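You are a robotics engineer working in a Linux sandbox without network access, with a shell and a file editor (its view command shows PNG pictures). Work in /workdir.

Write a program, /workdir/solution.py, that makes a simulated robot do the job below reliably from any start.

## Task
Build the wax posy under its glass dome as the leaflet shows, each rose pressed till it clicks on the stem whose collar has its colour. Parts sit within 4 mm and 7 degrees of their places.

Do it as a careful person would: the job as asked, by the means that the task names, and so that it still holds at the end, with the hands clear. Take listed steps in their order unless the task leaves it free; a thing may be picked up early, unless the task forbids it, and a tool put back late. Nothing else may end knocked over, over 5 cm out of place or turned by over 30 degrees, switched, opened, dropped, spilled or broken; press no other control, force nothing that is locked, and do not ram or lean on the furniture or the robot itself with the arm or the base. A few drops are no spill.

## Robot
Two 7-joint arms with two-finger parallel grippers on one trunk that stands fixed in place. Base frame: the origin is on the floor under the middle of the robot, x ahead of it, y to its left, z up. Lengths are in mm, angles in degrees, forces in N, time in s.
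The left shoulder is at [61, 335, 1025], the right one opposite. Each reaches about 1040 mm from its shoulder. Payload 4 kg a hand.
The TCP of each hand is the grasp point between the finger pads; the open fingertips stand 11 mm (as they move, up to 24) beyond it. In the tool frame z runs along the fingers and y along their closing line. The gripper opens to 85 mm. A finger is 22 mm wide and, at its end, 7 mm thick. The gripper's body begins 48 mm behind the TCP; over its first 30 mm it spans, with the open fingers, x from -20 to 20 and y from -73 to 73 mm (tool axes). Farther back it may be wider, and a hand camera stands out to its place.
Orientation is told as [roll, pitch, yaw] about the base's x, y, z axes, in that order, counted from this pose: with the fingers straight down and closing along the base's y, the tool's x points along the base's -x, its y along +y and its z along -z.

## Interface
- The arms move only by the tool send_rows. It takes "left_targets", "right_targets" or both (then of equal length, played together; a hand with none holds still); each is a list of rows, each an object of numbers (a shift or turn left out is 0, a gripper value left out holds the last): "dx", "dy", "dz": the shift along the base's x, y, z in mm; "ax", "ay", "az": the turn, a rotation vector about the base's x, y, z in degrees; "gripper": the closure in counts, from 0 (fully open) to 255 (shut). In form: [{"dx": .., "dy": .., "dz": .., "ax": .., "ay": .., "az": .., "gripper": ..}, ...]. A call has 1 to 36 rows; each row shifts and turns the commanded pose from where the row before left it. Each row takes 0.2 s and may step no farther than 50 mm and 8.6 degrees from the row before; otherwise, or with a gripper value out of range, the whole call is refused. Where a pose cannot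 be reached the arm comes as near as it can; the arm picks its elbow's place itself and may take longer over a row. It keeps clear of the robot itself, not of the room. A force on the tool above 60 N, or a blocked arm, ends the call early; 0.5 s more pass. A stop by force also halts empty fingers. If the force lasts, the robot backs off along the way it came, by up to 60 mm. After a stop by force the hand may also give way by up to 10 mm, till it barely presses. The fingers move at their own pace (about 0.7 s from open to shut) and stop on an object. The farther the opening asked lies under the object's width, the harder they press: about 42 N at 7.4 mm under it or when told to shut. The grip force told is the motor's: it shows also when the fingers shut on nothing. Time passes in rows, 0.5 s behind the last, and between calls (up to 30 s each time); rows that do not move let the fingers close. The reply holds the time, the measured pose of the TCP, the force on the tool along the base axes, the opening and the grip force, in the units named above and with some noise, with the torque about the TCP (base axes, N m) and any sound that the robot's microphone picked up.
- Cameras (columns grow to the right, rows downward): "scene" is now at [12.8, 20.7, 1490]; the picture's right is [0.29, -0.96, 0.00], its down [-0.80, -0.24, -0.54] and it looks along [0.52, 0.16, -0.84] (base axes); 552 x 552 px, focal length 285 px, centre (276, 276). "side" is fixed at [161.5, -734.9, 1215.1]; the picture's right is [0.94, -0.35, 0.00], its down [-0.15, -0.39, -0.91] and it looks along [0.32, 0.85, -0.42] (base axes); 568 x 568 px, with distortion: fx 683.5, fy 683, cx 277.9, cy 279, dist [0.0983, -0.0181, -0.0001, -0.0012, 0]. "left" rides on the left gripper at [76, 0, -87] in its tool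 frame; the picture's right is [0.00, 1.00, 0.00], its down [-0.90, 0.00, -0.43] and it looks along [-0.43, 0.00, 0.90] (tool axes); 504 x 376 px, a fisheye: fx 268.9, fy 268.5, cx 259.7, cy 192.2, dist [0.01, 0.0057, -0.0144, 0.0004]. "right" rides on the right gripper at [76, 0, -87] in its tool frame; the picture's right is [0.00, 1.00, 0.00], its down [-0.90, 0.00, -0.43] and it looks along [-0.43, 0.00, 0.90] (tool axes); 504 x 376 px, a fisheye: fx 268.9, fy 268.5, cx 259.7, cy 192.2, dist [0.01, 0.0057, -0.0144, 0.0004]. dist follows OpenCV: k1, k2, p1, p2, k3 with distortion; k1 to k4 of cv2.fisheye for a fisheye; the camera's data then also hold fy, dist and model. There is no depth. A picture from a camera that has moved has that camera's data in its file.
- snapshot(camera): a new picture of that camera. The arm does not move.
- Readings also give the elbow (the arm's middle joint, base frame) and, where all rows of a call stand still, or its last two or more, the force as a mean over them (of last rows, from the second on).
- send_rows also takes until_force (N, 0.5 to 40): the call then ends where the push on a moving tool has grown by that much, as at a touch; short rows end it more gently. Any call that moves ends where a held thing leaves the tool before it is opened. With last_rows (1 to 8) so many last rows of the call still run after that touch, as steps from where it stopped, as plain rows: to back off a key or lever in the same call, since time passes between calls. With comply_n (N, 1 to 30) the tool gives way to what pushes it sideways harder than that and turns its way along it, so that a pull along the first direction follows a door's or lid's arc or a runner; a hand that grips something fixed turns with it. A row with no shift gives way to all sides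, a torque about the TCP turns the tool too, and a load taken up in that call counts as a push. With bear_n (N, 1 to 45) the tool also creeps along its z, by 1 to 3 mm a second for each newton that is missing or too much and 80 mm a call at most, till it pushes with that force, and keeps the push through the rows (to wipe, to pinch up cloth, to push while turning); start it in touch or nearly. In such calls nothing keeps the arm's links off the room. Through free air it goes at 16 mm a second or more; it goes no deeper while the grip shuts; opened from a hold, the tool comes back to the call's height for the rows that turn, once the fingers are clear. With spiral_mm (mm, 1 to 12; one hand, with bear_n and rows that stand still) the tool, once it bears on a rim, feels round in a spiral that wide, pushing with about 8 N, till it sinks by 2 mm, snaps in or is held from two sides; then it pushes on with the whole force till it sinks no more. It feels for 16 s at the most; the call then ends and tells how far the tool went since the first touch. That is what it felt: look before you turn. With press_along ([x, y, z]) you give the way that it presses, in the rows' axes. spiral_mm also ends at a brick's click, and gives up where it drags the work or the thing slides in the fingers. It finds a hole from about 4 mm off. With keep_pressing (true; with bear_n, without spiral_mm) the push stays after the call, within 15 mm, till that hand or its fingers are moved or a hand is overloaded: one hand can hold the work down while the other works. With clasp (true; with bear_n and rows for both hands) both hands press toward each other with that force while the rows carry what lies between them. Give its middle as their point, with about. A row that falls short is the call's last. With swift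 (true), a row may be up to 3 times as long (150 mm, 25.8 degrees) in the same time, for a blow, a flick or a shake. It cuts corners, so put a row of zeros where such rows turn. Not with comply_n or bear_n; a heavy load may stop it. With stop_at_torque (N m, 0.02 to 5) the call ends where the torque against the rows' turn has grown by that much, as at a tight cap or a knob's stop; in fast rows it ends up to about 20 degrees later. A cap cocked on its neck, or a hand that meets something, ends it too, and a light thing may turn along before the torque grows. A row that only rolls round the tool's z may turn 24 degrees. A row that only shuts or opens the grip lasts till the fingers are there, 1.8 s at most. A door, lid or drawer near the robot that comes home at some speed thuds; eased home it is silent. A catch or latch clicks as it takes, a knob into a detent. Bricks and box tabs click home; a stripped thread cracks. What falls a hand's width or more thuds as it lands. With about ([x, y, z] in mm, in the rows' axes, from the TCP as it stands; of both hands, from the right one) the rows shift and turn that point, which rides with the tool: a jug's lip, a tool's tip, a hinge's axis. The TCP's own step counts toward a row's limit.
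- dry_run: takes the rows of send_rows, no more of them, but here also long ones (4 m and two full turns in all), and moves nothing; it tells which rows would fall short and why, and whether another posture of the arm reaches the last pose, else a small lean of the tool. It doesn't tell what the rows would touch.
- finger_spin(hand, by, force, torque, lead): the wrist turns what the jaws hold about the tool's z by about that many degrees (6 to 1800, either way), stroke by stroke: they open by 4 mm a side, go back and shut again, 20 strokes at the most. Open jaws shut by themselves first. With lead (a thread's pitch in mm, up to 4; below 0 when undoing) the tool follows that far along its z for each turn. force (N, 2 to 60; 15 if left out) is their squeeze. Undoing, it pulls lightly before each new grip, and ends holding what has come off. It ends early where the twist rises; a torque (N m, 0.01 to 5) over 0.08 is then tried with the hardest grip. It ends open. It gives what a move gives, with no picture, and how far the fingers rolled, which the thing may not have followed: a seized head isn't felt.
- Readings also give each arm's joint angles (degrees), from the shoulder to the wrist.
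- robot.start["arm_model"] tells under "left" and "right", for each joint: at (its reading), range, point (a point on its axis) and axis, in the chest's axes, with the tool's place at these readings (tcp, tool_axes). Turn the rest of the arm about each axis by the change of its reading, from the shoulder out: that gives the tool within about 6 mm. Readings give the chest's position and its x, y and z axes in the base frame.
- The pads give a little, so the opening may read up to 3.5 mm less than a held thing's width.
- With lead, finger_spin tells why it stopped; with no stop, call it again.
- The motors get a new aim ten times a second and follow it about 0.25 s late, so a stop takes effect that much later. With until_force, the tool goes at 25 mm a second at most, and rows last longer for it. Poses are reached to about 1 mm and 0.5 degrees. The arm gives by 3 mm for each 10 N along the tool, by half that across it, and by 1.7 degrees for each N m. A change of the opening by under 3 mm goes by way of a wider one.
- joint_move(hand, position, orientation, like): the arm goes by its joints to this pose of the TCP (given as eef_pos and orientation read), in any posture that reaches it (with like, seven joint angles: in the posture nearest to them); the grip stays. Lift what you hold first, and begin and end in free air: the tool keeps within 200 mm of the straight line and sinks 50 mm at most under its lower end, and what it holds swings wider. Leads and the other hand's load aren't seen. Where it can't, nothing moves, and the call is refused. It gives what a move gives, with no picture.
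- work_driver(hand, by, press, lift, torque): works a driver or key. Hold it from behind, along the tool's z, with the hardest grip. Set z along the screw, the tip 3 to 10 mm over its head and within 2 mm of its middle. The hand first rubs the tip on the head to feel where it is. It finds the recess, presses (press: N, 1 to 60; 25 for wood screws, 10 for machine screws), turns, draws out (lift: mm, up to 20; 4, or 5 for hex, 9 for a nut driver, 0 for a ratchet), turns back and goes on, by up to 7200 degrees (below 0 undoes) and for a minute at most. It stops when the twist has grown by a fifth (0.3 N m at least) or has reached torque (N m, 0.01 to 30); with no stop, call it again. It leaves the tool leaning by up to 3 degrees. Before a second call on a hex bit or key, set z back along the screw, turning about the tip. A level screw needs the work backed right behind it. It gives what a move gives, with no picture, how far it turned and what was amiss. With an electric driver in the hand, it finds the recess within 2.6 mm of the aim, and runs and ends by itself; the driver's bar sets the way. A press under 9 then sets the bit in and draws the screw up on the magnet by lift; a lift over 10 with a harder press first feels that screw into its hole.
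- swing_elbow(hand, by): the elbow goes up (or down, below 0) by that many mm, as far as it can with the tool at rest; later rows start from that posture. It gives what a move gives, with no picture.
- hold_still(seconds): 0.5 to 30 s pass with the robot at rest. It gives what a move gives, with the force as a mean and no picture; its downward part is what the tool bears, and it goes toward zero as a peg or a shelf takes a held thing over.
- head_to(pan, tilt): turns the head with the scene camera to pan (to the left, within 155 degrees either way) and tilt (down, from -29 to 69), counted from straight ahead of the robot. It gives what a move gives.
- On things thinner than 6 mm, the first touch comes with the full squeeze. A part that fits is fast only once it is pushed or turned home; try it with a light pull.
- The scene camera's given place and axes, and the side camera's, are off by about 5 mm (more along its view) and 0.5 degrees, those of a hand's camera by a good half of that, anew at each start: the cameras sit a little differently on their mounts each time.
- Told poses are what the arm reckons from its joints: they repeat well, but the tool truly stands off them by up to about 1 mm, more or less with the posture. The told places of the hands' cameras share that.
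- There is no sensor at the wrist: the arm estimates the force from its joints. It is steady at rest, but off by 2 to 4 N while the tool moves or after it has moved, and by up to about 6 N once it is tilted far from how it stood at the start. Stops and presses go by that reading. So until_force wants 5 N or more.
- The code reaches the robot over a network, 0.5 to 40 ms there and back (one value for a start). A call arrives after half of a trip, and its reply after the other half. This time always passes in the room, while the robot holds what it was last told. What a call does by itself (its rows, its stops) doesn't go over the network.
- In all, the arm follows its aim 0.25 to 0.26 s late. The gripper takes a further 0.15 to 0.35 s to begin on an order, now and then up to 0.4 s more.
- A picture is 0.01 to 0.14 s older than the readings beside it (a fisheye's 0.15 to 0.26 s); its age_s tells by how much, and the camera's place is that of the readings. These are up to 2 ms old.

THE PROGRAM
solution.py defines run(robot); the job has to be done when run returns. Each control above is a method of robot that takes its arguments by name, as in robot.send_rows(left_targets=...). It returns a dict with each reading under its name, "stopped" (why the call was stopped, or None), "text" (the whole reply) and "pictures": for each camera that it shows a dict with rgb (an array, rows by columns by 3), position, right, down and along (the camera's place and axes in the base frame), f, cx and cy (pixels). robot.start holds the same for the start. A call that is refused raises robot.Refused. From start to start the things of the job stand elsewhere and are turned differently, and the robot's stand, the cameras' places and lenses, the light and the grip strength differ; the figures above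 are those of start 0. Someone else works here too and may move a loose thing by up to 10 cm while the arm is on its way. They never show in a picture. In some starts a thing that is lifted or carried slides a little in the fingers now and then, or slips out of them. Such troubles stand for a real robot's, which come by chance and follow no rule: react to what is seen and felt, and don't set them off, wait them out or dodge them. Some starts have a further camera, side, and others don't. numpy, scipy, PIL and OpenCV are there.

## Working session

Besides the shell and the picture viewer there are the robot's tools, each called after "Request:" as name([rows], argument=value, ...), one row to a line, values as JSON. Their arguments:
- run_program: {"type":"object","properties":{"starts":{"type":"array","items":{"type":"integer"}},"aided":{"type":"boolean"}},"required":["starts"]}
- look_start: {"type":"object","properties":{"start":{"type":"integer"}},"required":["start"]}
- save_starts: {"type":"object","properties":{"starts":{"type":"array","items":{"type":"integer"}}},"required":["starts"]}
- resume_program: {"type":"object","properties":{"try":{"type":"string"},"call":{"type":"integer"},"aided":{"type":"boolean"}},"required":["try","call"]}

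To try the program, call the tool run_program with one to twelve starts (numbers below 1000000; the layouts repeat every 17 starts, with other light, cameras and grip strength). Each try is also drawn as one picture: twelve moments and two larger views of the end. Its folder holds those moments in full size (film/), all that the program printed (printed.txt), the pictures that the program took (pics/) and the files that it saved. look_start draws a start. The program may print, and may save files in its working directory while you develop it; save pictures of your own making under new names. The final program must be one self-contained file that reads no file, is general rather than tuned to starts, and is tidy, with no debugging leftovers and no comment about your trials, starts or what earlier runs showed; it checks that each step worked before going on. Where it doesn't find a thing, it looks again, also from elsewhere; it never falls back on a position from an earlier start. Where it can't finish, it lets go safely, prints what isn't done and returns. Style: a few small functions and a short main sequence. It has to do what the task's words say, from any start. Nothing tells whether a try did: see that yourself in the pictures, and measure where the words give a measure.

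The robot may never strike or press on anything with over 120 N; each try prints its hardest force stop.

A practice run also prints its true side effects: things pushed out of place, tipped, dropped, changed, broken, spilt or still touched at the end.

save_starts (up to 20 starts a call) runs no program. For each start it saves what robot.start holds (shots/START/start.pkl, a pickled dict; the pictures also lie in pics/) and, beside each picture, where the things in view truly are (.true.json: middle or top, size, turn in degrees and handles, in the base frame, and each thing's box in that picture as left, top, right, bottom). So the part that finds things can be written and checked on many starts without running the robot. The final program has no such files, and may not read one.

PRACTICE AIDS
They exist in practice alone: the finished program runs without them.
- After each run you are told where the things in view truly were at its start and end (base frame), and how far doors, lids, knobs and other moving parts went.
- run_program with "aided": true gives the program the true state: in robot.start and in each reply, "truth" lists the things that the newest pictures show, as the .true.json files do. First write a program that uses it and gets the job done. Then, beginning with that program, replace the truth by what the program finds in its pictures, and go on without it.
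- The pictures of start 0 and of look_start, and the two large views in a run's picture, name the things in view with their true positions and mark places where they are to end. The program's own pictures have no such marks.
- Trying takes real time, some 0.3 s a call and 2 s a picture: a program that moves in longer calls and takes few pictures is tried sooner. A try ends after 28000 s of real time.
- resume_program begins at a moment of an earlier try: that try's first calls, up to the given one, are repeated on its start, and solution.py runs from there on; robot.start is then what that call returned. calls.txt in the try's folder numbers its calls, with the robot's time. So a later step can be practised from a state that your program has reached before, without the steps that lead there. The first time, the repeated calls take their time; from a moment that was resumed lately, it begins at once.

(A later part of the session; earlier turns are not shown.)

```bash
cd /workdir && cat src/10_geometry.py src/15_shapes.py src/20_vision.py
```

```text
"""Builds the wax posy: holder, leaves, stems, roses and dome, in the leaflet's order.

Lengths are in mm, angles in degrees, poses are 4x4 matrices in the base frame.
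"""
from collections import namedtuple
from functools import cache, cached_property
from heapq import merge
from itertools import chain, islice, product, takewhile
from operator import itemgetter

import cv2
import numpy as np
from scipy.spatial.transform import Rotation
from scipy.stats import siegelslopes

# ---------------------------------------------------------------- the kit, as the leaflet shows it

# For each colour: the stem's length and the heading of its socket seen from above (None is the middle one).
STEMS = {'yellow': (42, 240), 'red': (55, 120), 'pink': (68, 0), 'white': (97, None)}
SLOTS = (60, 180, 300)
SOCKET_CIRCLE, SLOT_CIRCLE = 29.1, 32.1
KIT_RADIUS = 470    # what lies farther from the base belongs to other work
WAX = {'yellow': 'yellow', 'red': 'rosy', 'pink': 'rosy', 'white': 'white'}

# ---------------------------------------------------------------- geometry

UP = np.array([0., 0., 1.])
FINGERS_DOWN = np.diag([-1., 1., -1.])


def rot(x=0., y=0., z=0.):
    return cv2.Rodrigues(np.radians([x, y, z]))[0]


def rotvec(R):
    return Rotation.from_matrix(R).as_rotvec(degrees=True)


def pose(R=np.eye(3), p=(0, 0, 0)):
    T = np.eye(4)
    T[:3, :3], T[:3, 3] = R, p
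    return T


def inverse(T):
    return pose(T[:3, :3].T, -T[:3, :3].T @ T[:3, 3])


def moved(T, shift):
    return pose(T[:3, :3], T[:3, 3] + shift)


def apply(T, points):
    return np.asarray(points, float) @ T[:3, :3].T + T[:3, 3]


def apart(a, b):
    """The distance as seen from above."""
    return np.linalg.norm((a - b)[..., :2], axis=-1)


def unit(v):
    return v / (np.linalg.norm(v, axis=-1, keepdims=True) + 1e-12)


def angle(a, b):
    return np.degrees(np.arccos(np.clip(unit(a) @ unit(b), -1, 1)))


def heading(v):
    return np.degrees(np.arctan2(v[1], v[0]))


def toward(degrees):
    return np.array([np.cos(np.radians(degrees)), np.sin(np.radians(degrees)), 0.])


def wrap(degrees, period=360):
    return (degrees + period / 2) % period - period / 2


def swing(a, b):
    """The shortest rotation that takes direction a to direction b."""
    axis = np.cross(a, b)
    return rot(*(unit(axis) if np.linalg.norm(axis) > 1e-9 else np.array([1., 0, 0])) * angle(a, b))


def hand_turn(yaw, pitch=0.):
    """Orientation of a hand; a positive pitch leans it away from its camera."""
    return rot(z=yaw) @ rot(y=pitch) @ FINGERS_DOWN


def best_first(matches):
    return sorted(matches, key=lambda match: -match[0])


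# ---------------------------------------------------------------- shapes
# A shape is a list of convex pieces. A part's origin is the middle of its foot and z is its upright axis.

Piece = namedtuple('Piece', 'colour corners rough', defaults=[1])


def box(x, y, z):
    return np.array([(a, b, c) for a in x for b in y for c in z], float)


def lathe(*profile, count=48):
    """Points on circles given as (radius, height)."""
    circle = np.array([toward(a) for a in np.linspace(0, 360, count, endpoint=False)])
    return np.vstack([radius * circle + z * UP for radius, z in profile])


def mirrored(points, axis):
    return points * (1 - 2 * np.eye(3)[axis])


def fingertip(opening):
    return np.sqrt(57.5 ** 2 - (opening / 2 - 5.6) ** 2) - 33


def finger_boxes(opening):
    """Lower and upper corners, in the tool's frame, of boxes that hold the fingers, their links and the palm."""
    y, z = opening / 2, fingertip(opening)
    one = np.array([[(-11, y, z - 38), (11, y + 7, z)], [(-8, y + 7, z - 38), (8, y + 14, z - 6)],
                    [(-19.5, y + 2, z - 66), (19.5, y + 32, z - 33)],
                    [(-19.5, min(y, 12), -100), (19.5, 60 + 0.15 * opening, z - 50)]])
    return np.vstack([one, np.sort(mirrored(one, 1), axis=1), [[(-20, -38, -100), (20, 38, -46)]]])


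PAD_EDGE = np.array([(11, 0, z) for z in np.linspace(-37.7, -10, 6)] + [(0, 0, 0)]
                    + [(5.6, 0, -5.4) + 5.4 * toward(a)[[0, 2, 1]] for a in range(0, 91, 15)])
PAD_FACE = np.vstack([PAD_EDGE, mirrored(PAD_EDGE, 0)])


def pad_shape(view):
    """The dark rubber and the light edge of both finger pads."""
    at = np.array([0, view.opening / 2 + 0.15, fingertip(view.opening)])
    one = [Piece('rubber', np.vstack([PAD_FACE, PAD_FACE + [0, 1.35, 0]]) + at),
           Piece('steel', box([11], [1.35, 6.6], [-37.7, -18]) + at)]
    return one + [Piece(piece.colour, mirrored(piece.corners, 1)) for piece in one]


def holder_shape(seated):
    shape = [Piece('green', lathe((46, 5 * seated), (46, 5), count=72)),
             Piece('green', lathe((8, 5), (8, 32), count=24)), Piece('hole', lathe((2.6, 29.9), count=24))]
    for turn in (0, 120, 240):
        socket, slot = SOCKET_CIRCLE * toward(turn), pose(rot(z=turn + 60), SLOT_CIRCLE * toward(turn + 60))
        shape += [Piece('green', lathe((6.3, 5), (6.3, 19.2), count=24) + socket),
                  Piece('hole', lathe((2.6, 17.9), count=24) + socket),
                  Piece('green', apply(slot, box([-5.9, 5.9], [-9.5, 9.5], [5, 16.7]))),
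                  Piece('hole', apply(slot, box([-3.5, 3.5], [-7.4, 7.4], [17])))]
    return shape


def leaf_shape():
    """The blade bends toward +y."""
    edge = np.array([(8.4, -0.6, 22), (10.1, -0.3, 26), (11.5, 1.1, 30), (11.8, 2.9, 34), (10.9, 5.2, 38),
                     (8.7, 7.9, 41.5), (5.5, 11.2, 44.5), (0, 14.9, 47.4)])
    rib = edge * [0, 1, 1] - edge[:, :1] * [0, 0.25, 0]
    return [Piece('green', box([-6, 6], [-2.1, 2.1], [0, 13])),
            Piece('green', box([-7.6, 7.6], [-2.7, 2.7], [12.7, 22.3])),
            Piece('green', np.vstack([edge, mirrored(edge, 0), rib]))]


def stem_shape(colour, length, sunk=0):
    shape = [Piece('shaft', lathe((1.8, 0), *((2.4, z) for z in np.linspace(1, length - 17, 6)), count=16)),
             Piece(WAX[colour], lathe((2.4, -18.8), (4.9, -14.8), (4.9, -8), count=24) + length * UP),
             Piece('shaft', lathe((2.4, length - 8), (2.4, length - 1), (1.8, length), count=16))]
    return shape + [Piece('cover', lathe((7, 0), (7, sunk), count=16))] * (sunk > 0)


def rose_shape(colour):
    return [Piece('green', lathe((6, 0), (7.9, 10), count=24)),
            Piece(WAX[colour], lathe((7.9, 10), (15.5, 15.5), (17.9, 19.5), (19.8, 25), (17.1, 29.5), (10.5, 34)), 3)]


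def rest_shape(width, length, upright, places):
    return [Piece('wood', box([-width / 2, width / 2], [-length / 2, length / 2], [7, 10])),
            *(Piece('cover', upright + [x, y, 0]) for x, y in places)]


REST_SHAPES = [rest_shape(109, 109, lathe((2, 18), count=6), [(x, y) for x in (-35, 35) for y in (-35, 35)]),
               rest_shape(38, 159, lathe((6.3, 24), count=12), [(0, y) for y in (-60, -20, 20, 60)]),
               rest_shape(38, 139, box([-6, 6], [-9.5, 9.5], [21]), [(0, y) for y in (-48, 0, 48)])]
BASE_SHAPE = [Piece('walnut', lathe((71.7, 2.2), (71.7, 9), (63.5, 18), (52, 27), count=96))]
DOME_SHAPE = [Piece('yellow', lathe((10.7, 171), (10.7, 181.5), (8.5, 183.5), count=24)),
              Piece('yellow', lathe((11.9, 159), (6, 162), count=24)),
              Piece('gilt', lathe((58.7, 1), (58.7, 6), count=72)), Piece('within gilt', lathe((54.5, 3.5), count=72)),
              Piece('glass', lathe((58, 0), (58, 125), (45, 148), (20, 160), count=36))]


# ---------------------------------------------------------------- pictures

# Lower and upper limits of hue, saturation and brightness, from log ratios to the table's colour.
COLOURS = {
    'table': ((-180, 0, -0.9), (180, 0.1, 0.5)),
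    'white': ((-75, 0.11, -0.6), (-20, 0.36, 1)),
    'green': ((-150, 0.2, -2.4), (-88, 3, 1)),
    'shaft': ((-150, 0.25, -2.4), (-68, 3, 0.1)),
    'leaf': ((-130, 0.52, -0.8), (-95, 3, 1)),
    'vivid': ((-135, 0.55, -2.4), (-90, 3, 1)),
    'yellow': ((-87, 0.68, -1.6), (-61, 4, 1)),
    'wood': ((-64, 0.38, -0.6), (-46, 0.8, 1)),
    'walnut': ((-50, 0.26, -2.2), (-20, 1.2, -0.2)),
    'pink': ((-14, 0.3, -2), (25, 0.9, 1)),
    'red': ((-15, 0.85, -3), (15, 4, 0)),
    'rosy': ((-17, 0.3, -3), (25, 4, 1)),
    'deep rosy': ((-17, 0.74, -3), (25, 4, 1)),
    'cover': ((0, 9, 0), (0, 9, 0)),
}
# Edges that are told by how red, green and blue change from the inside to the outside.
CONTRASTS = {'hole': (.6, .6, .6), 'rubber': (.6, .6, .6), 'steel': (-.6, -.6, -.6), 'shaft': (.8, .2, .5),
             'gilt': (-.5, -.5, 1), 'within gilt': (.5, .5, -1)}


def table_colour(rgb):
    """The table is the bluest bright surface in view."""
    bright = rgb[rgb[..., 1] > 60]
    blueness = bright[:, 2] / (bright[:, 0] + 1)
    return np.median(bright[blueness > np.percentile(blueness, 90)], axis=0)


class View:
    """A picture of a hand's camera, with the hand's pose and a mask for each colour."""

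    def __init__(self, arm, picture):
        self.arm, self.hand, self.opening = arm, arm.pose, arm.opening
        axes = Rotation.from_matrix(np.c_[picture['right'], picture['down'], picture['along']]).as_matrix()
        self.told = inverse(self.hand) @ pose(axes, picture['position'])
        self.focal = np.array([picture['f'], picture['fy']])
        self.centre = np.array([picture['cx'], picture['cy']])
        self.bend = np.r_[picture['dist'][::-1], 1]
        self.rgb = picture['rgb'].astype(np.float32)
        smooth = cv2.GaussianBlur(self.rgb, (0, 0), 0.8) + 4
        if arm.table_colour is None:
            arm.table_colour = table_colour(smooth)
        log = np.log(smooth / arm.table_colour).astype(np.float32)
        red, blue = log[..., 0] - log[..., 1], log[..., 2] - log[..., 1]
        tones = np.dstack([np.degrees(np.arctan2(blue, red)), np.hypot(red, blue), log[..., 1]])
        self.masks = {name: cv2.inRange(tones, *np.float64(limits)) // 255 for name, limits in COLOURS.items()}
        height, width = self.rgb.shape[:2]
        coarse = np.dstack(np.meshgrid(np.arange(2, width, 4), np.arange(2, height, 4)))
        self.free = cv2.resize(np.uint8(self.sees(self.eye[:3, 3] + 500 * self.rays(coarse))), (width, height))

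    @property
    def eye(self):
        return self.hand @ self.arm.mount @ self.told

    def pixels(self, points):
        local = apply(inverse(self.eye), points)
        side = np.linalg.norm(local[..., :2], axis=-1, keepdims=True) + 1e-9
        off = np.arctan2(side, local[..., 2:])
        return self.centre + self.focal * local[..., :2] / side * off * np.polyval(self.bend, np.minimum(off, 1.3) ** 2)

    def rays(self, pixels):
        flat = (np.asarray(pixels, float) - self.centre) / self.focal
        off = bent = np.linalg.norm(flat, axis=-1, keepdims=True) + 1e-9
        for _ in range(4):
            off = bent / np.polyval(self.bend, off ** 2)
        return np.concatenate([flat / bent * np.sin(off), np.cos(off)], -1) @ self.eye[:3, :3].T

    def at_height(self, pixels, z):
        rays = self.rays(pixels)
        return self.eye[:3, 3] + rays * (z - self.eye[2, 3]) / np.minimum(rays[..., 2:], -1e-3)

    def sees(self, points):
        """Which points lie in the picture and not behind the gripper."""
        pixels = self.pixels(points)
        free = (pixels > 4).all(-1) & (pixels < np.array(self.rgb.shape[1::-1]) - 5).all(-1)
        free &= np.linalg.norm((pixels - self.centre) / self.focal, axis=-1) < 1
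        start = (self.arm.mount @ self.told)[:3, 3]
        way = apply(inverse(self.hand), points) - start + 1e-9
        for low, high in finger_boxes(self.opening):
            a, b = (low - start) / way, (high - start) / way
            enters = np.minimum(a, b).max(-1)
            free &= (enters > np.maximum(a, b).min(-1)) | (enters > 0.985)
        return free

    def discount(self, corners):
        """Keeps the dull green of the thing with these corners from being taken for a leaf or a stem."""
        area = cv2.fillConvexPoly(np.zeros_like(self.free), cv2.convexHull(np.int32(self.pixels(corners))), 1)
        for colour in ('green', 'shaft'):
            self.masks[colour] &= self.masks['vivid'] | 1 - cv2.dilate(area, np.ones((5, 5)))

    def sample(self, image, pixels):
        flat = pixels.reshape(-1, pixels.shape[-2], 2).astype(np.float32)
        values = cv2.remap(np.float32(image), flat, None, cv2.INTER_LINEAR, borderMode=cv2.BORDER_REPLICATE)
        return values.reshape(pixels.shape[:-1] + image.shape[2:])


# ---------------------------------------------------------------- fitting shapes to pictures

def outline(view, shape, T):
    """For each piece of a shape, the points on its outline that are in sight, and their normals in the picture."""
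    hulls = []
    for piece in shape:
        pixels = view.pixels(apply(T, piece.corners))
        order = cv2.convexHull(pixels.astype(np.float32), returnPoints=False)[:, 0]
        order = np.r_[order, order[0]]
        sides = np.diff(pixels[order], axis=0)
        hulls.append((piece, piece.corners[order], pixels[order], sides, unit(sides[:, ::-1] * [1, -1])))
    eye = apply(inverse(T), view.eye[:3, 3])
    for piece, corners, _, sides, normals in hulls:
        ends = np.r_[0, np.cumsum(np.linalg.norm(sides, axis=1))]
        steps = np.arange(0, ends[-1], max(1.5, ends[-1] / 160))[1:]
        points = np.stack([np.interp(steps, ends, corners[:, k]) for k in range(3)], -1)
        normals = normals[np.searchsorted(ends, steps) - 1]
        outside = view.pixels(apply(T, points)) + 1.2 * normals
        keep = view.sees(apply(T, points)) | (piece.colour in ('rubber', 'steel'))
        for other, _, pixels, _, faces in hulls:
            if other is not piece and other.colour in COLOURS and piece.colour in COLOURS:
                before = np.linalg.norm(points - eye, axis=1) < np.linalg.norm(other.corners.mean(0) - eye) - 3
                beside = (outside @ faces.T - (pixels[:-1] * faces).sum(1)).max(1) > 0
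                keep &= beside | before & (other.colour != piece.colour)
        if keep.any() and piece.colour not in ('cover', 'glass'):
            yield piece, points[keep], normals[keep]


def find_edges(view, colour, pixels, normals, reach):
    """How far out along each normal the picture shows the edge, and how clearly."""
    steps = np.arange(-reach - 3, reach + 3.1, 0.5)
    lines = pixels[:, None] + steps[:, None] * normals[:, None]
    profile = view.sample(view.rgb, lines)
    change = (profile[:, 2:] + profile[:, 1:-1] - profile[:, :-2] - np.roll(profile, 1, 1)[:, :-2])[:, 1:]
    change, steps = change[:, 2:-2], steps[4:-3] - 0.25
    if colour in CONTRASTS:
        slope, gate = np.maximum(0, change @ CONTRASTS[colour]), 1
    else:
        inside = view.sample(view.masks[colour], lines)
        slope = np.linalg.norm(change, axis=2)
        gate = (inside[:, :-7] + inside[:, 1:-6]) * (2 - inside[:, 6:-1] - inside[:, 7:]) / 4
    strength = gate * slope / (slope + 25)
    peaks = (slope >= np.roll(slope, 1, 1)) & (slope > np.roll(slope, -1, 1))
    score = strength * peaks * np.exp(-0.5 * (steps / reach) ** 2)
    rows, best = np.arange(len(pixels)), score[:, 1:-1].argmax(1) + 1
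    before, top, after = (slope[rows, best + k] for k in (-1, 0, 1))
    offset = steps[best] + 0.25 * np.clip((after - before) / (2 * top - before - after + 1e-6), -1, 1)
    return offset, np.where(score[rows, best] > 0.12, strength[rows, best], 0)


def fit(shape, guess, views, spread, axes=None, reach=8, in_hand=False):
    """The pose near the guess at which a shape's outline lies on the edges in the pictures.

    The spread tells how far the guess may be off along and about the given axes, or else its own. With in_hand,
    poses count from the tool. Returns the pose and the share of the outline that was found.
    """
    def nudged(change):
        return axes @ pose(rot(*change[3:]), change[:3]) @ local

    axes, local = (guess, np.eye(4)) if axes is None else (axes, inverse(axes) @ guess)
    change, spread = np.zeros(6), np.asarray(spread, float) + 1e-4
    for reach in (reach, reach, (reach + 2) / 2, 3, 2, 2):
        T, slopes, offsets, weights = nudged(change), [np.zeros((0, 6))], [[]], [[]]
        for view in views:
            frame = view.hand if in_hand else np.eye(4)
            for piece, points, normals in outline(view, shape(view) if callable(shape) else shape, frame @ T):
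                pixels = view.pixels(apply(frame @ T, points))
                offset, weight = find_edges(view, piece.colour, pixels, normals, round(reach) + piece.rough - 1)
                shifted = view.pixels([apply(frame @ nudged(change + d), points) for d in 0.01 * np.eye(6)])
                slopes.append(100 * ((shifted - pixels) * normals).sum(-1).T / piece.rough)
                offsets.append(offset / piece.rough)
                weights.append(weight)
        slopes, offsets, weights = map(np.concatenate, (slopes, offsets, weights))
        step = np.zeros(6)
        for tolerance in np.geomspace(reach, max(0.5, reach / 5), 6):
            trust = weights / (1 + ((offsets - slopes @ step) / tolerance) ** 2) ** 2
            step = np.linalg.solve(slopes.T * trust @ slopes + np.diag(spread ** -2),
                                   slopes.T @ (trust * offsets) - change / spread ** 2)
        change += step
    found = (weights > 0) & (abs(offsets - slopes @ step) < 1)
    return nudged(change), found.sum() / max(len(found), 20)


def overlap(shape, T, views):
    """How well a shape, painted into the pictures, matches their colours: from 0 to 1."""
    pieces = [(piece.colour, apply(T, piece.corners)) for piece in shape if piece.colour in COLOURS]
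    colours, scores = sorted({colour for colour, _ in pieces} - {'cover'}) + ['cover'], []
    for view in views:
        pieces.sort(key=lambda piece: -np.linalg.norm(piece[1].mean(0) - view.eye[:3, 3]))
        hulls = [cv2.convexHull(view.pixels(corners).round().astype(np.int32)) for _, corners in pieces]
        painted = np.zeros(view.rgb.shape[:2], np.uint8)
        for (colour, _), hull in zip(pieces, hulls):
            cv2.fillConvexPoly(painted, hull, colours.index(colour) + 1)
        x, y, w, h = cv2.boundingRect(np.vstack(hulls))
        window = np.s_[max(y - 6, 0):max(y + h + 6, 0), max(x - 6, 0):max(x + w + 6, 0)]
        painted, free = painted[window], view.free[window] > 0
        if painted[free].any():
            near = (cv2.dilate(painted, np.ones((11, 11))) > 0) & free & (painted != len(colours))
            wanted = np.array([painted[near] == i for i in range(1, len(colours))])
            shown = np.array([view.masks[colour][window][near] > 0 for colour in colours[:-1]])
            scores.append((wanted & shown).any(0).sum() / max(1, (wanted | shown).any(0).sum()))
    return np.mean(scores) if scores else 0.


def calibrate(arm, views):
    """Corrects the camera's told place on the hand by where it sees the finger pads."""
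    guesses = [pose(p=shift) for shift in ((0, 0, 0), (3, 0, 3), (-3, 0, -3), (0, 3, 0), (0, -3, 0))]
    fits = [fit(pad_shape, guess, views[:2], [3, 3, 3, .3, .3, .3], in_hand=True) for guess in guesses]
    arm.mount = inverse(max(fits, key=lambda found: found[1])[0]) @ arm.mount
    arm.mount = inverse(fit(pad_shape, np.eye(4), views, [1, 1, 1, .3, .3, .3], reach=3, in_hand=True)[0]) @ arm.mount
```

```bash
cd /workdir && cat src/30_arm.py src/40_scene.py src/45_map.py
```

```text
# ---------------------------------------------------------------- arms

class Mishap(Exception):
    """A step did not go as planned."""


class Arm:
    """One arm. A hand's course is [x, y, z, yaw, lean x, lean y], with the yaw unwrapped as the wrist turns."""

    def __init__(self, robot, side):
        self.robot, self.side = robot, side
        self.sign = 1 if side == 'left' else -1
        self.shoulder = np.array([61., 335. * self.sign, 1025.])
        self.parking = pose(hand_turn(90 * self.sign), [390, 550 * self.sign, 1000])
        self.mount, self.table_colour = np.eye(4), None
        self.part, self.hold, self.held_at = None, None, 0
        self.read(robot.start)

    def read(self, reply):
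        turn = Rotation.from_euler('xyz', reply[self.side + '_orientation'], degrees=True).as_matrix()
        self.pose = pose(turn @ FINGERS_DOWN, reply[self.side + '_eef_pos'])
        self.opening = reply[self.side + '_opening']
        self.joints, self.elbow = reply[self.side + '_joint angles'], reply[self.side + '_elbow']
        if self.part and self.part.clicks and 'snap' in str(reply.get('heard')):
            self.part.clicked = True

    def call(self, control, **arguments):
        try:
            reply = control(**arguments)
        except self.robot.Refused as refusal:
            raise Mishap(f'a move was refused: {refusal}') from refusal
        self.read(reply)
        return reply

    def holds(self):
        return self.part is not None and self.opening > max(2, self.held_at - 5)

    def span(self, T):
        """From the shoulder to the wrist."""
        return T[:3, 3] - 310 * T[:3, 2] - self.shoulder

    def top_elbow(self, T):
        way, length = unit(self.span(T)), np.linalg.norm(self.span(T))
        along = (421 ** 2 - 314 ** 2 + length ** 2) / (2 * length)
        return self.shoulder + along * way + np.sqrt(max(0, 421 ** 2 - along ** 2)) * unit(UP - way[2] * way)

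    def strain(self, T):
        """How near a pose brings the arm to its limits, to flipping a joint or to the other arm; over 1 is too near."""
        span, upper_arm = self.span(T), self.top_elbow(T) - self.shoulder
        roll = self.course(T)[3] - heading(span) - 180 * self.sign
        least_bend = angle(span, T[:3, 2]) - angle(span, span - upper_arm)
        across = -min(self.sign * T[1, 3], self.sign * (self.shoulder + span)[1])
        other_shoulder = np.linalg.norm(span + [0, 2 * self.shoulder[1], 0])
        return max(abs(np.linalg.norm(span) - 488) / 215, abs(roll) / 165, angle(span - upper_arm, T[:3, 2]) / 116,
                   1.2 - least_bend / 60, 1.2 - upper_arm[:2] @ unit(span[:2]) / 200,
                   across / 200 - 0.6, 2 - other_shoulder / 150)

    def course(self, T, near=None):
        lean = swing(UP, -T[:3, 2])
        yaw = heading((lean.T @ T[:3, :3] @ FINGERS_DOWN)[:, 0])
        near = heading(self.span(T)) + 180 * self.sign if near is None else near
        return np.r_[T[:3, 3], near + wrap(yaw - near), rotvec(lean)[:2]]

    def path(self, start, targets, step, turn, least=1):
        """Poses on straight lines through the targets, turning the way that the wrist allows."""
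        roll = self.joints[6] / 2 if start is self.pose else 0
        here, poses = self.course(start, heading(self.span(start)) + (180 - roll) * self.sign), []
        for target in targets:
            there = self.course(target, here[3] if abs(wrap(self.course(target)[3] - here[3])) < 10 else None)
            count = np.ceil(max(least, np.linalg.norm((there - here)[:3]) / step, np.linalg.norm((there - here)[3:]) / turn))
            poses += [pose(rot(*c[4:]) @ rot(z=c[3]) @ FINGERS_DOWN, c[:3]) for c in np.linspace(here, there, int(count) + 1)[1:]]
            here = there
        return poses

    def rows(self, poses):
        changes = [np.r_[b[:3, 3] - a[:3, 3], rotvec(b[:3, :3] @ a[:3, :3].T)] for a, b in zip([self.pose] + poses, poses)]
        return [dict(zip(('dx', 'dy', 'dz', 'ax', 'ay', 'az'), map(float, change))) for change in changes]

    def reaches(self, targets):
        try:
            reply = self.robot.dry_run(**{self.side + '_targets': self.rows(self.path(self.pose, targets, 300, 40))})
        except self.robot.Refused:
            return False
        return 'every row is in reach' in reply['text']

    def send(self, rows):
        for i in range(0, len(rows), 36):
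            reply = self.call(self.robot.send_rows, **{self.side + '_targets': rows[i:i + 36]})
            if reply['stopped']:
                raise Mishap(f'the {self.side} arm was stopped: {reply["stopped"]}')
            if self.part and not self.holds():
                raise Mishap(f'the {self.part.name} is no longer held')

    def touch(self, target):
        """Goes gently to a pose close by, unless something is in the way; returns how far it stays from it."""
        rows = self.rows(self.path(self.pose, [target], 15, 3))
        self.call(self.robot.send_rows, **{self.side + '_targets': rows[:36]}, until_force=12)
        return np.linalg.norm((self.pose - target)[:3, 3])

    def go(self, *targets, step=40):
        for target in targets:
            self.send(self.rows(self.path(self.pose, [target], step, step / 5)))
            if np.linalg.norm(self.pose[:3, 3] - target[:3, 3]) > 9 or np.linalg.norm(rotvec(self.pose[:3, :3].T @ target[:3, :3])) > 4:
                raise Mishap(f'the {self.side} arm fell short')

    def grip(self, opening):
        self.send([{'gripper': float(np.clip(255 * (1 - opening / 85), 0, 255))}])

    def rise(self, height):
        self.send(self.rows(self.path(self.pose, [moved(self.pose, max(0, height) * UP)], 20, 5)))

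    def unwind(self):
        """If the wrist or the shoulder has flipped over, goes by the joints to the parking place."""
        _, shoulder, upper_arm, _, forearm, wrist, _ = self.joints
        if min(shoulder + 5, wrist, 120 - abs(upper_arm), 140 - abs(forearm)) < 0:
            self.rise(1010 - self.pose[2, 3])
            try:
                self.call(self.robot.joint_move, hand=self.side, position=list(self.parking[:3, 3]),
                          orientation=[0, 0, 90 * self.sign], like=[-28, 14, 0, 101, 0, 65, 118])
            except Mishap:
                print(f'The {self.side} arm goes on in an awkward posture.')

    def raise_elbow(self):
        sag = self.top_elbow(self.pose)[2] - self.elbow[2]
        if sag > 40:
            self.call(self.robot.swing_elbow, hand=self.side, by=float(sag))

    def look(self):
        self.send([{}] * 2)
        return View(self, self.robot.snapshot(camera=self.side)['pictures'][self.side])


# ---------------------------------------------------------------- the parts, and finding them

class Part:
    """A piece of the kit. It is found by the patch of its colour that lies round its mark, and held at its grip."""
    rests = [(0, 0)]                # tilts in which it comes to rest, each with the height of what it rests on
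    turns = [0]                     # headings to try while it stands upright
    odd_rests = []                  # further ways of lying, to try when it is looked at closely
    spins = range(0, 360, 15)       # turns about its axis that change nothing
    leans = (20, 28, 12, 36, 44)    # angles of the hand to its axis, the best first
    pinches = (0,)                  # how far along its axis from the grip it may also be pinched
    bite = 6                        # how far from the fingertips it is held
    depth, leeway = 9, 9            # how far it goes into its seat, and by what angle it may seem to be off there
    clicks = False                  # whether it is pressed on till it clicks
    probes = ((0, 0, 0), (0, 0, 0), (2, 0, 0), (-2, 0, 0), (0, 2, 0), (0, -2, 0), (3.5, 0, 0), (-3.5, 0, 0))
    least, sure = 0.6, 0.84         # the scores from which it counts as found, and as needing no closer look
    hovers = (90, 45)               # heights over its seat from which to measure first the hold and then the seat
    slack = (2.5, .7, 2.5, 1.5, 4, 2)   # how far it may shift and turn in the fingers, in the tool's axes

    def __init__(self, name, shape, colour, mark, radius, grip=None, width=0):
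        self.name, self.shape, self.colour, self.radius, self.width = name, shape, colour, radius, width
        self.mark, self.grip, self.wax = np.array(mark, float), np.array(grip or mark, float), WAX.get(colour, colour)
        self.corners = np.vstack([piece.corners for piece in shape if piece.colour != 'cover'])
        self.held_shape = self.seated_shape = self.bulk = shape
        self.pose, self.support, self.done, self.doubtful, self.clicked = None, None, False, False, False
        self.score, self.merit, self.failures, self.missed_at, self.laid_at = 0, 0, [], [], []

    def forget(self):
        self.pose, self.merit = None, 0

    def placed(self, R, spot, floor):
        """The pose in which the part, turned by R, touches a floor of that height with its mark over the spot."""
        return pose(R, np.r_[spot[:2] - (R @ self.mark)[:2], floor - (self.corners @ R[2]).min()])

    def resting(self, tilt, turn, spot, floor):
        return self.placed(rot(z=turn) @ rot(x=-tilt), spot, floor)

    @cached_property
    def lyings(self):
        return [(tilt, pose(rot(x=-tilt) @ rot(z=spin))) for tilt, floor in self.rests if not floor for spin in self.spins]

    def seats(self):
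        return [seat @ pose(rot(z=spin)) for seat in self.places() for spin in self.spins]

    def is_seated(self):
        return any(np.linalg.norm(apply(self.pose - seat, self.mark)) < 5
                   and np.linalg.norm(rotvec((inverse(seat) @ self.pose)[:3, :3])) < self.leeway for seat in self.seats())

    def has_its_colour(self, T, views):
        return True

    def refresh(self, views):
        """Measures the part anew where it stands; tells whether it is still there."""
        T, share = fit(self.seated_shape, self.pose, views, self.play)
        if share > 0.3 and abs(T[2, 3] - self.pose[2, 3]) < 4:
            self.pose = T
        return self.pose is T


class Base(Part):
    play = (4, 4, 2, 0.1, 0.1, 0)

    def __init__(self):
        super().__init__('base', BASE_SHAPE, 'walnut', (0, 0, 18), 68)


class Holder(Part):
    turns, spins, leans = range(0, 120, 20), (0, 120, 240), (0, 12, 20, -12, 28)
    odd_rests, hovers, leeway = [(0, 10), (0, 27)], (60, 35), 5
    play = (4, 4, 2, 0.3, 0.3, 3)

    def __init__(self, base):
        super().__init__('holder', holder_shape(False), 'green', (0, 0, 8), 46, (0, 0, 27), 16)
        self.support, self.seated_shape = base, holder_shape(True)

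    def places(self):
        return [pose(p=self.support.pose[:3, 3] + 18 * UP)]

    def place(self, circle, direction):
        """The floor of the socket that lies in this direction from the middle."""
        turn = wrap(heading(self.pose[:3, 0]), 120) + direction
        return pose(rot(z=turn - 90), self.pose[:3, 3] + circle * toward(turn) + 6 * UP)


class Leaf(Part):
    rests = [(73, 0), (73, 10), (-115, 0), (-115, 10)]
    odd_rests = list(product((55, 73, 90, -80, -110), (2, 8, 14, 22, 32)))
    turns, spins, leans, depth = range(0, 360, 20), (0,), (28, 36, 20, 44, 14, 56), 11
    pinches, slack, play = (0, -8, -17, 5, -26), (2.5, .7, 2.5, 4.5, 4, 6), (1, 1, 1.5, 4, 3, 4)
    probes = ((0, 0, 0), (0, 0, 0), (0, 0, 4), (0, 0, -4), (1.5, 0, 0), (-1.5, 0, 0), (0, 1.5, 0), (0, -1.5, 0))

    def __init__(self, holder, leaves):
        super().__init__('leaf', leaf_shape(), 'leaf', (0, 3, 33), 10, (0, 3, 34), 22.8)
        self.support, self.leaves = holder, leaves

    def places(self):
        slots = [self.support.place(SLOT_CIRCLE, direction) for direction in SLOTS]
        filled = [leaf.pose[:3, 3] for leaf in self.leaves if leaf.done]
        return [slot for slot in slots if all(np.linalg.norm(slot[:3, 3] - foot) > 20 for foot in filled)]


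class Stem(Part):
    rests = [(0, 10), (87, 0), (87, 10)]
    odd_rests = list(product((50, 70, 90, 110), (2, 10, 22, 32)))
    least, sure = 0.38, 0.5
    slack, play = (.8, .7, 2.5, 1.5, 4, 2), (0.7, 0.7, 1, 3, 3, 0)

    def __init__(self, holder, colour):
        self.length, self.direction = STEMS[colour]
        super().__init__(colour + ' stem', stem_shape(colour, self.length, 12), WAX[colour], (0, 0, self.length - 12),
                         4.5, width=9.6)
        self.depth, self.pinches = 26 if self.direction is None else 13, range(0, 8 - self.length, -10)
        self.support, self.hovers = holder, (min(150, 2.2 * self.length), self.depth + 30)
        self.held_shape, self.seated_shape = stem_shape(colour, self.length), stem_shape(colour, self.length, self.depth)
        self.bulk = self.shape + [Piece('cover', lathe((5.5, self.length), count=12))]

    def places(self):
        return [self.support.place(0, 0) if self.direction is None else self.support.place(SOCKET_CIRCLE, self.direction)]

    def has_its_colour(self, T, views):
        """Red and pink collars differ only in how deep their colour is."""
        return (presence(self, T, views, 'deep rosy') > 0.3 * presence(self, T, views)) == self.name.startswith('red')

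    def refresh(self, views):
        holder_seen = self.support.refresh(views)
        self.pose = pose(self.pose[:3, :3], self.places()[0][:3, 3])
        return super().refresh(views) or holder_seen


class Rose(Part):
    rests = [(0, 0), (0, 10), (60, 0), (60, 10)]
    odd_rests = list(product((30, 60, 100, 180), (0, 12, 22, 32)))
    bite, depth, hovers, clicks = 10, 8, (60, 36), True
    play = (2, 2, 1.5, 2, 2, 0)

    def __init__(self, stem, colour):
        super().__init__(colour + ' rose', rose_shape(colour), colour, (0, 0, 23), 18, (0, 0, 25), 38)
        self.support = stem

    def places(self):
        return [pose(p=apply(self.support.pose, self.support.length * UP) - self.depth * UP)]


class Dome(Part):
    leans, bite, hovers = (0, 12, 20, -12, 28), 11, (150, 22)
    play = (3, 3, 3, 1, 1, 0)

    def __init__(self, base):
        super().__init__('dome', DOME_SHAPE, 'yellow', (0, 0, 174), 11, (0, 0, 176), 22)
        self.support = base

    def places(self):
        return [pose(p=self.support.pose[:3, 3] + 17.5 * UP)]


def presence(part, T, views, colour=None):
    """How much of the patch round a part's mark shows this colour, or else its own."""
    mark, shares = apply(T, part.mark), []
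    for view in views:
        size = part.radius * view.focal[0] / np.linalg.norm(mark - view.eye[:3, 3])
        pixels = view.pixels(mark) + size * lathe((0.5, 0), (0.85, 0), count=16)[:, :2]
        shares += list(view.sample(view.masks[colour or part.colour], pixels)[view.sample(view.free, pixels) > 0.9])
    return np.mean(shares) if shares else 0.


def patches(part, views, heights, allowed):
    """Places, the likeliest first, at which all views show a patch of the part's colour and size."""
    spots = []
    for view in views:
        mask = cv2.morphologyEx(view.masks[part.colour], cv2.MORPH_CLOSE, np.ones((3, 3)))
        depth = cv2.GaussianBlur(cv2.distanceTransform(mask, cv2.DIST_L2, 5), (0, 0), 1.5)
        peaks = np.argwhere((depth == cv2.dilate(depth, np.ones((7, 7)))) & (depth * view.free > 0.07 * part.radius))
        spots += [view.at_height(peaks[:, ::-1], z) for z in heights]
    spots = np.vstack(spots)
    spots, best = spots[allowed(spots)][:30000], []
    if not len(spots):
        return best
    votes, voters = 0, 0.5
    for view in views:
        pixels = view.pixels(spots)
        size = part.radius * view.focal[0] / np.linalg.norm(spots - view.eye[:3, 3], axis=1)
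        inner, outer = (view.sample(view.masks[part.colour], pixels[:, None] + size[:, None, None] * ring[:, :2]).mean(1)
                        for ring in (lathe((0.3, 0), (0.7, 0), count=8), lathe((1.6, 0), count=16)))
        free = view.sample(view.free, pixels)
        votes, voters = votes + free * (inner - outer), voters + free
    score = votes / voters
    while score.max() > min(0.35, 0.017 * part.radius) and len(best) < 10:
        best.append(spots[score.argmax()])
        score[apart(spots, best[-1]) < max(part.radius, 12)] = 0
    return best


Match = namedtuple('Match', 'score pose usual')


def settle(part, guess, views, usual=True):
    """Fits a part that lies about: at the height and tilt of the guess or, unless it lies as usual, in any way."""
    mark, upright = apply(guess, part.mark), guess[2, 2] > 0.99
    turn = 0 if upright and len(part.turns) == 1 else 10
    reach = min(12, 2600 / min(np.linalg.norm(view.eye[:3, 3] - mark) for view in views))
    spread = [4, 4, 0, 0, 0, turn] if usual else [4, 4, 3, 6, 6, turn]
    T, share = fit(part.shape, guess, views, spread, pose(p=mark), reach)
    floating = max(0, abs(apply(T, part.mark)[2] - mark[2]) - 5)
    return Match(0.6 * overlap(part.shape, T, views) + 0.4 * share + 0.03 * usual + 0.03 * upright - 0.03 * floating, T, usual)


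def improve(part, match, views):
    """Tries a part that lies in an odd way rolled and tipped in all ways, for as long as that helps."""
    middle = part.corners.mean(0)
    for _ in range(3):
        centre, across = apply(match.pose, middle), unit(np.cross(match.pose[:3, 2] + [1e-3, 0, 0], UP))
        turns = [rot(*tip * across) @ match.pose[:3, :3] @ rot(z=roll) for tip in (0, -20, 20, -40, 40)
                 for roll in range(0, 360, 30 * len(part.spins))]
        guesses = [pose(R, centre - R @ middle + up * UP) for R in turns for up in (0, -5, 5)]
        guesses = best_first((overlap(part.shape, T, views), T) for T in guesses)[:8]
        better = best_first(settle(part, T, views, False) for _, T in guesses)[0]
        if better.score < match.score + 0.01:
            break
        match = better
    return match


def telling(views, spot):
    """Up to four views that show the spot from close by and from different sides."""
    ways = {view: view.eye[:3, 3] - spot for view in views if view.sees(spot[None])[0]}
    chosen = sorted(ways, key=lambda view: np.linalg.norm(ways[view]))[:1]
    while len(chosen) < min(4, len(ways)):
        chosen.append(max(ways, key=lambda view: min(angle(ways[view], ways[other]) for other in chosen)
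                          / np.linalg.norm(ways[view]) ** 3))
    return chosen


def recognise(part, views, table, allowed, rests):
    """What may be the part in these views, lying in one of these ways or nearly so; the best match first."""
    heights = [apply(part.resting(tilt, 0, UP, table + floor), part.mark)[2] for tilt, floor in rests]
    found = []
    for spot in patches(part, views, heights, allowed):
        near, guesses = telling(views, spot), []
        for (tilt, floor), height in zip(rests, heights):
            if abs(height - spot[2]) < 13 and near:
                centre = near[0].at_height(near[0].pixels(spot), height)
                turns = range(0, 360, 20) if tilt else part.turns
                poses = [part.resting(tilt, turn, centre, table + floor) for turn in turns]
                scores = np.array([overlap(part.shape, T, near) for T in poses])
                peaks = (scores >= np.roll(scores, 1)) & (scores >= np.roll(scores, -1)) | (tilt == 0)
                guesses += [Match(scores[i], poses[i], (tilt, floor) in part.rests) for i in np.flatnonzero(peaks)]
        guesses = best_first(guesses)[:max(6, len(rests) // 2)]
        if guesses and guesses[0].score > max([0.1] + [0.45 * score for score, *_ in found]):
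            matches = best_first(settle(part, guess.pose, near) for guess in guesses if guess.usual)
            matches += [settle(part, match.pose, near) for match in matches[:1]]
            if not matches or matches[-1].score < 0.9:
                matches += [settle(part, guess.pose, near, False) for guess in guesses]
            found += [(match.score, match, near) for match in best_first(matches)[:1]
                      if part.has_its_colour(match.pose, near)]
    found = best_first(found)
    if found and found[0][0] < part.sure and len(rests) > len(part.rests):
        return best_first(improve(part, match, near) for _, match, near in found[:2])
    return [match for _, match, _ in found]


# ---------------------------------------------------------------- the table and what stands on it

CELL = 2
GRID = np.dstack(np.meshgrid(np.arange(100., 1000, CELL), np.arange(-600., 800, CELL), [0.], indexing='ij'))[..., :3]


def disc(radius):
    return cv2.getStructuringElement(cv2.MORPH_ELLIPSE, (2 * round(radius / CELL) + 1,) * 2)


def opened(mask, radius):
    return cv2.morphologyEx(np.uint8(mask), cv2.MORPH_OPEN, disc(radius))


def cells(points):
    index = np.clip(np.round((points[..., :2] - GRID[0, 0, :2]) / CELL), 0, np.array(GRID.shape[:2]) - 1).astype(int)
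    return index[..., 0], index[..., 1]


def distances(point):
    return apart(GRID, point)


def blobs(mask):
    """The connected areas of a mask, the largest first."""
    _, labels, stats, _ = cv2.connectedComponentsWithStats(np.uint8(mask))
    return [labels == i for i in 1 + np.argsort(-stats[1:, cv2.CC_STAT_AREA])]


def from_above(views, colour, z):
    """For each cell of the grid, how many views show that colour there at that height, and how many see it."""
    shown, seen = 0, 0
    for view in views:
        pixels = view.pixels(GRID + z * UP)
        free = view.sample(view.free, pixels) > 0.9
        shown, seen = shown + free * view.sample(view.masks[colour], pixels), seen + free
    return shown, seen


def emboss(relief, shape, T):
    """Raises a map of heights to the top of a shape."""
    layer = np.zeros_like(relief)
    slices = []
    for piece in shape:
        corners = apply(T, piece.corners)
        slices += [(level, corners[corners[:, 2] > level - 1]) for level in np.unique(np.ceil(corners[:, 2]))]
    for level, corners in best_first(slices)[::-1]:
        cv2.fillConvexPoly(layer, cv2.convexHull(np.int32(np.c_[cells(corners)[::-1]])), float(level))
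    np.maximum(relief, layer, out=relief)


def find_rest(blob, views, height):
    """Shape and pose of the wooden rest that best explains an area of the map."""
    corners = cv2.boxPoints(cv2.minAreaRect(np.float32(GRID[blob, :2])))
    short, long = sorted((corners[1] - corners[0], corners[2] - corners[1]), key=np.linalg.norm)
    guess = pose(rot(z=heading(long) + 90), [*corners.mean(0), height])
    near = sorted(views, key=lambda view: np.linalg.norm(view.eye[:3, 3] - guess[:3, 3]))[:4]
    fits = [(shape, *fit(shape[:1], guess @ pose(p=[0, slide, 0]), near, [4, 8, 1, 0, 0, 3]))
            for shape in (REST_SHAPES[:1] if np.linalg.norm(short) > 70 else REST_SHAPES[1:]) for slide in (-12, 0, 12)]
    return best_first((share + overlap(shape[:1], T, near), shape, T) for shape, T, share in fits)[0][1:]


def find_leaflet(blob):
    """For each cell, how far it lies behind the foot of the leaflet whose shadow in the map is the blob."""
    columns = np.flatnonzero(blob.any(0))
    y, front = GRID[0, columns, 1], GRID[blob[:, columns].argmax(0), 0, 0]
    slope, start = siegelslopes(front, y)
    behind = GRID[..., 0] - start - slope * GRID[..., 1] + 6
    ends = GRID[blob & (abs(behind - 60) < 30), 1]
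    return np.where(abs(GRID[..., 1] - (ends.min() + ends.max()) / 2) < np.ptp(ends) / 2 + 4, behind, -1)


class Table:
    """Maps of what stays put: the table's top, the rests, the leaflet, the wall and other people's things."""

    def __init__(self, views, base):
        self.height, self.middle = base[2, 3], base[:3, 3]
        self.bare = blobs(opened(from_above(views, 'table', self.height)[0] > 0.9, 4))[0]
        top = cv2.fillConvexPoly(np.zeros_like(self.bare, np.uint8), cv2.convexHull(cv2.findNonZero(np.uint8(self.bare))), 1)
        shown, seen = from_above(views, 'wood', self.height + 9)
        wood = cv2.morphologyEx(opened((shown > 0.45 * seen + 0.5) * top, 3), cv2.MORPH_CLOSE, np.ones((1, 21)))
        self.taken = (top > 0) & ~self.bare & (wood == 0) & (distances(self.middle) > 80)
        behind = find_leaflet(blobs(opened(self.taken, 25))[0])
        self.taken &= behind < 0
        self.top = (cv2.dilate(top, disc(14)) > 0) & (behind < 14)
        self.relief = np.float32(self.height + np.clip(behind / np.tan(np.radians(12)), 0, 300))
        self.relief[GRID[..., 0] > GRID[top > 0, 0].max() - 4] = 2000
        for blob in blobs(wood):
            if blob.sum() * CELL ** 2 > 2500:
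                emboss(self.relief, *find_rest(blob, views, self.height))

    def holds(self, points):
        return self.top[cells(points)] & (apart(points, self.middle) < KIT_RADIUS)

    def add_strangers(self, parts):
        """Whatever large thing is no part of the kit is given a wide berth."""
        for part in parts:
            if part.pose is not None:
                self.taken &= distances(part.pose[:3, 3]) > 50 + np.ptp(part.corners[:, 0]) / 2
        self.relief = np.maximum(self.relief, opened(self.taken, 16) * np.float32(self.height + 140))
```

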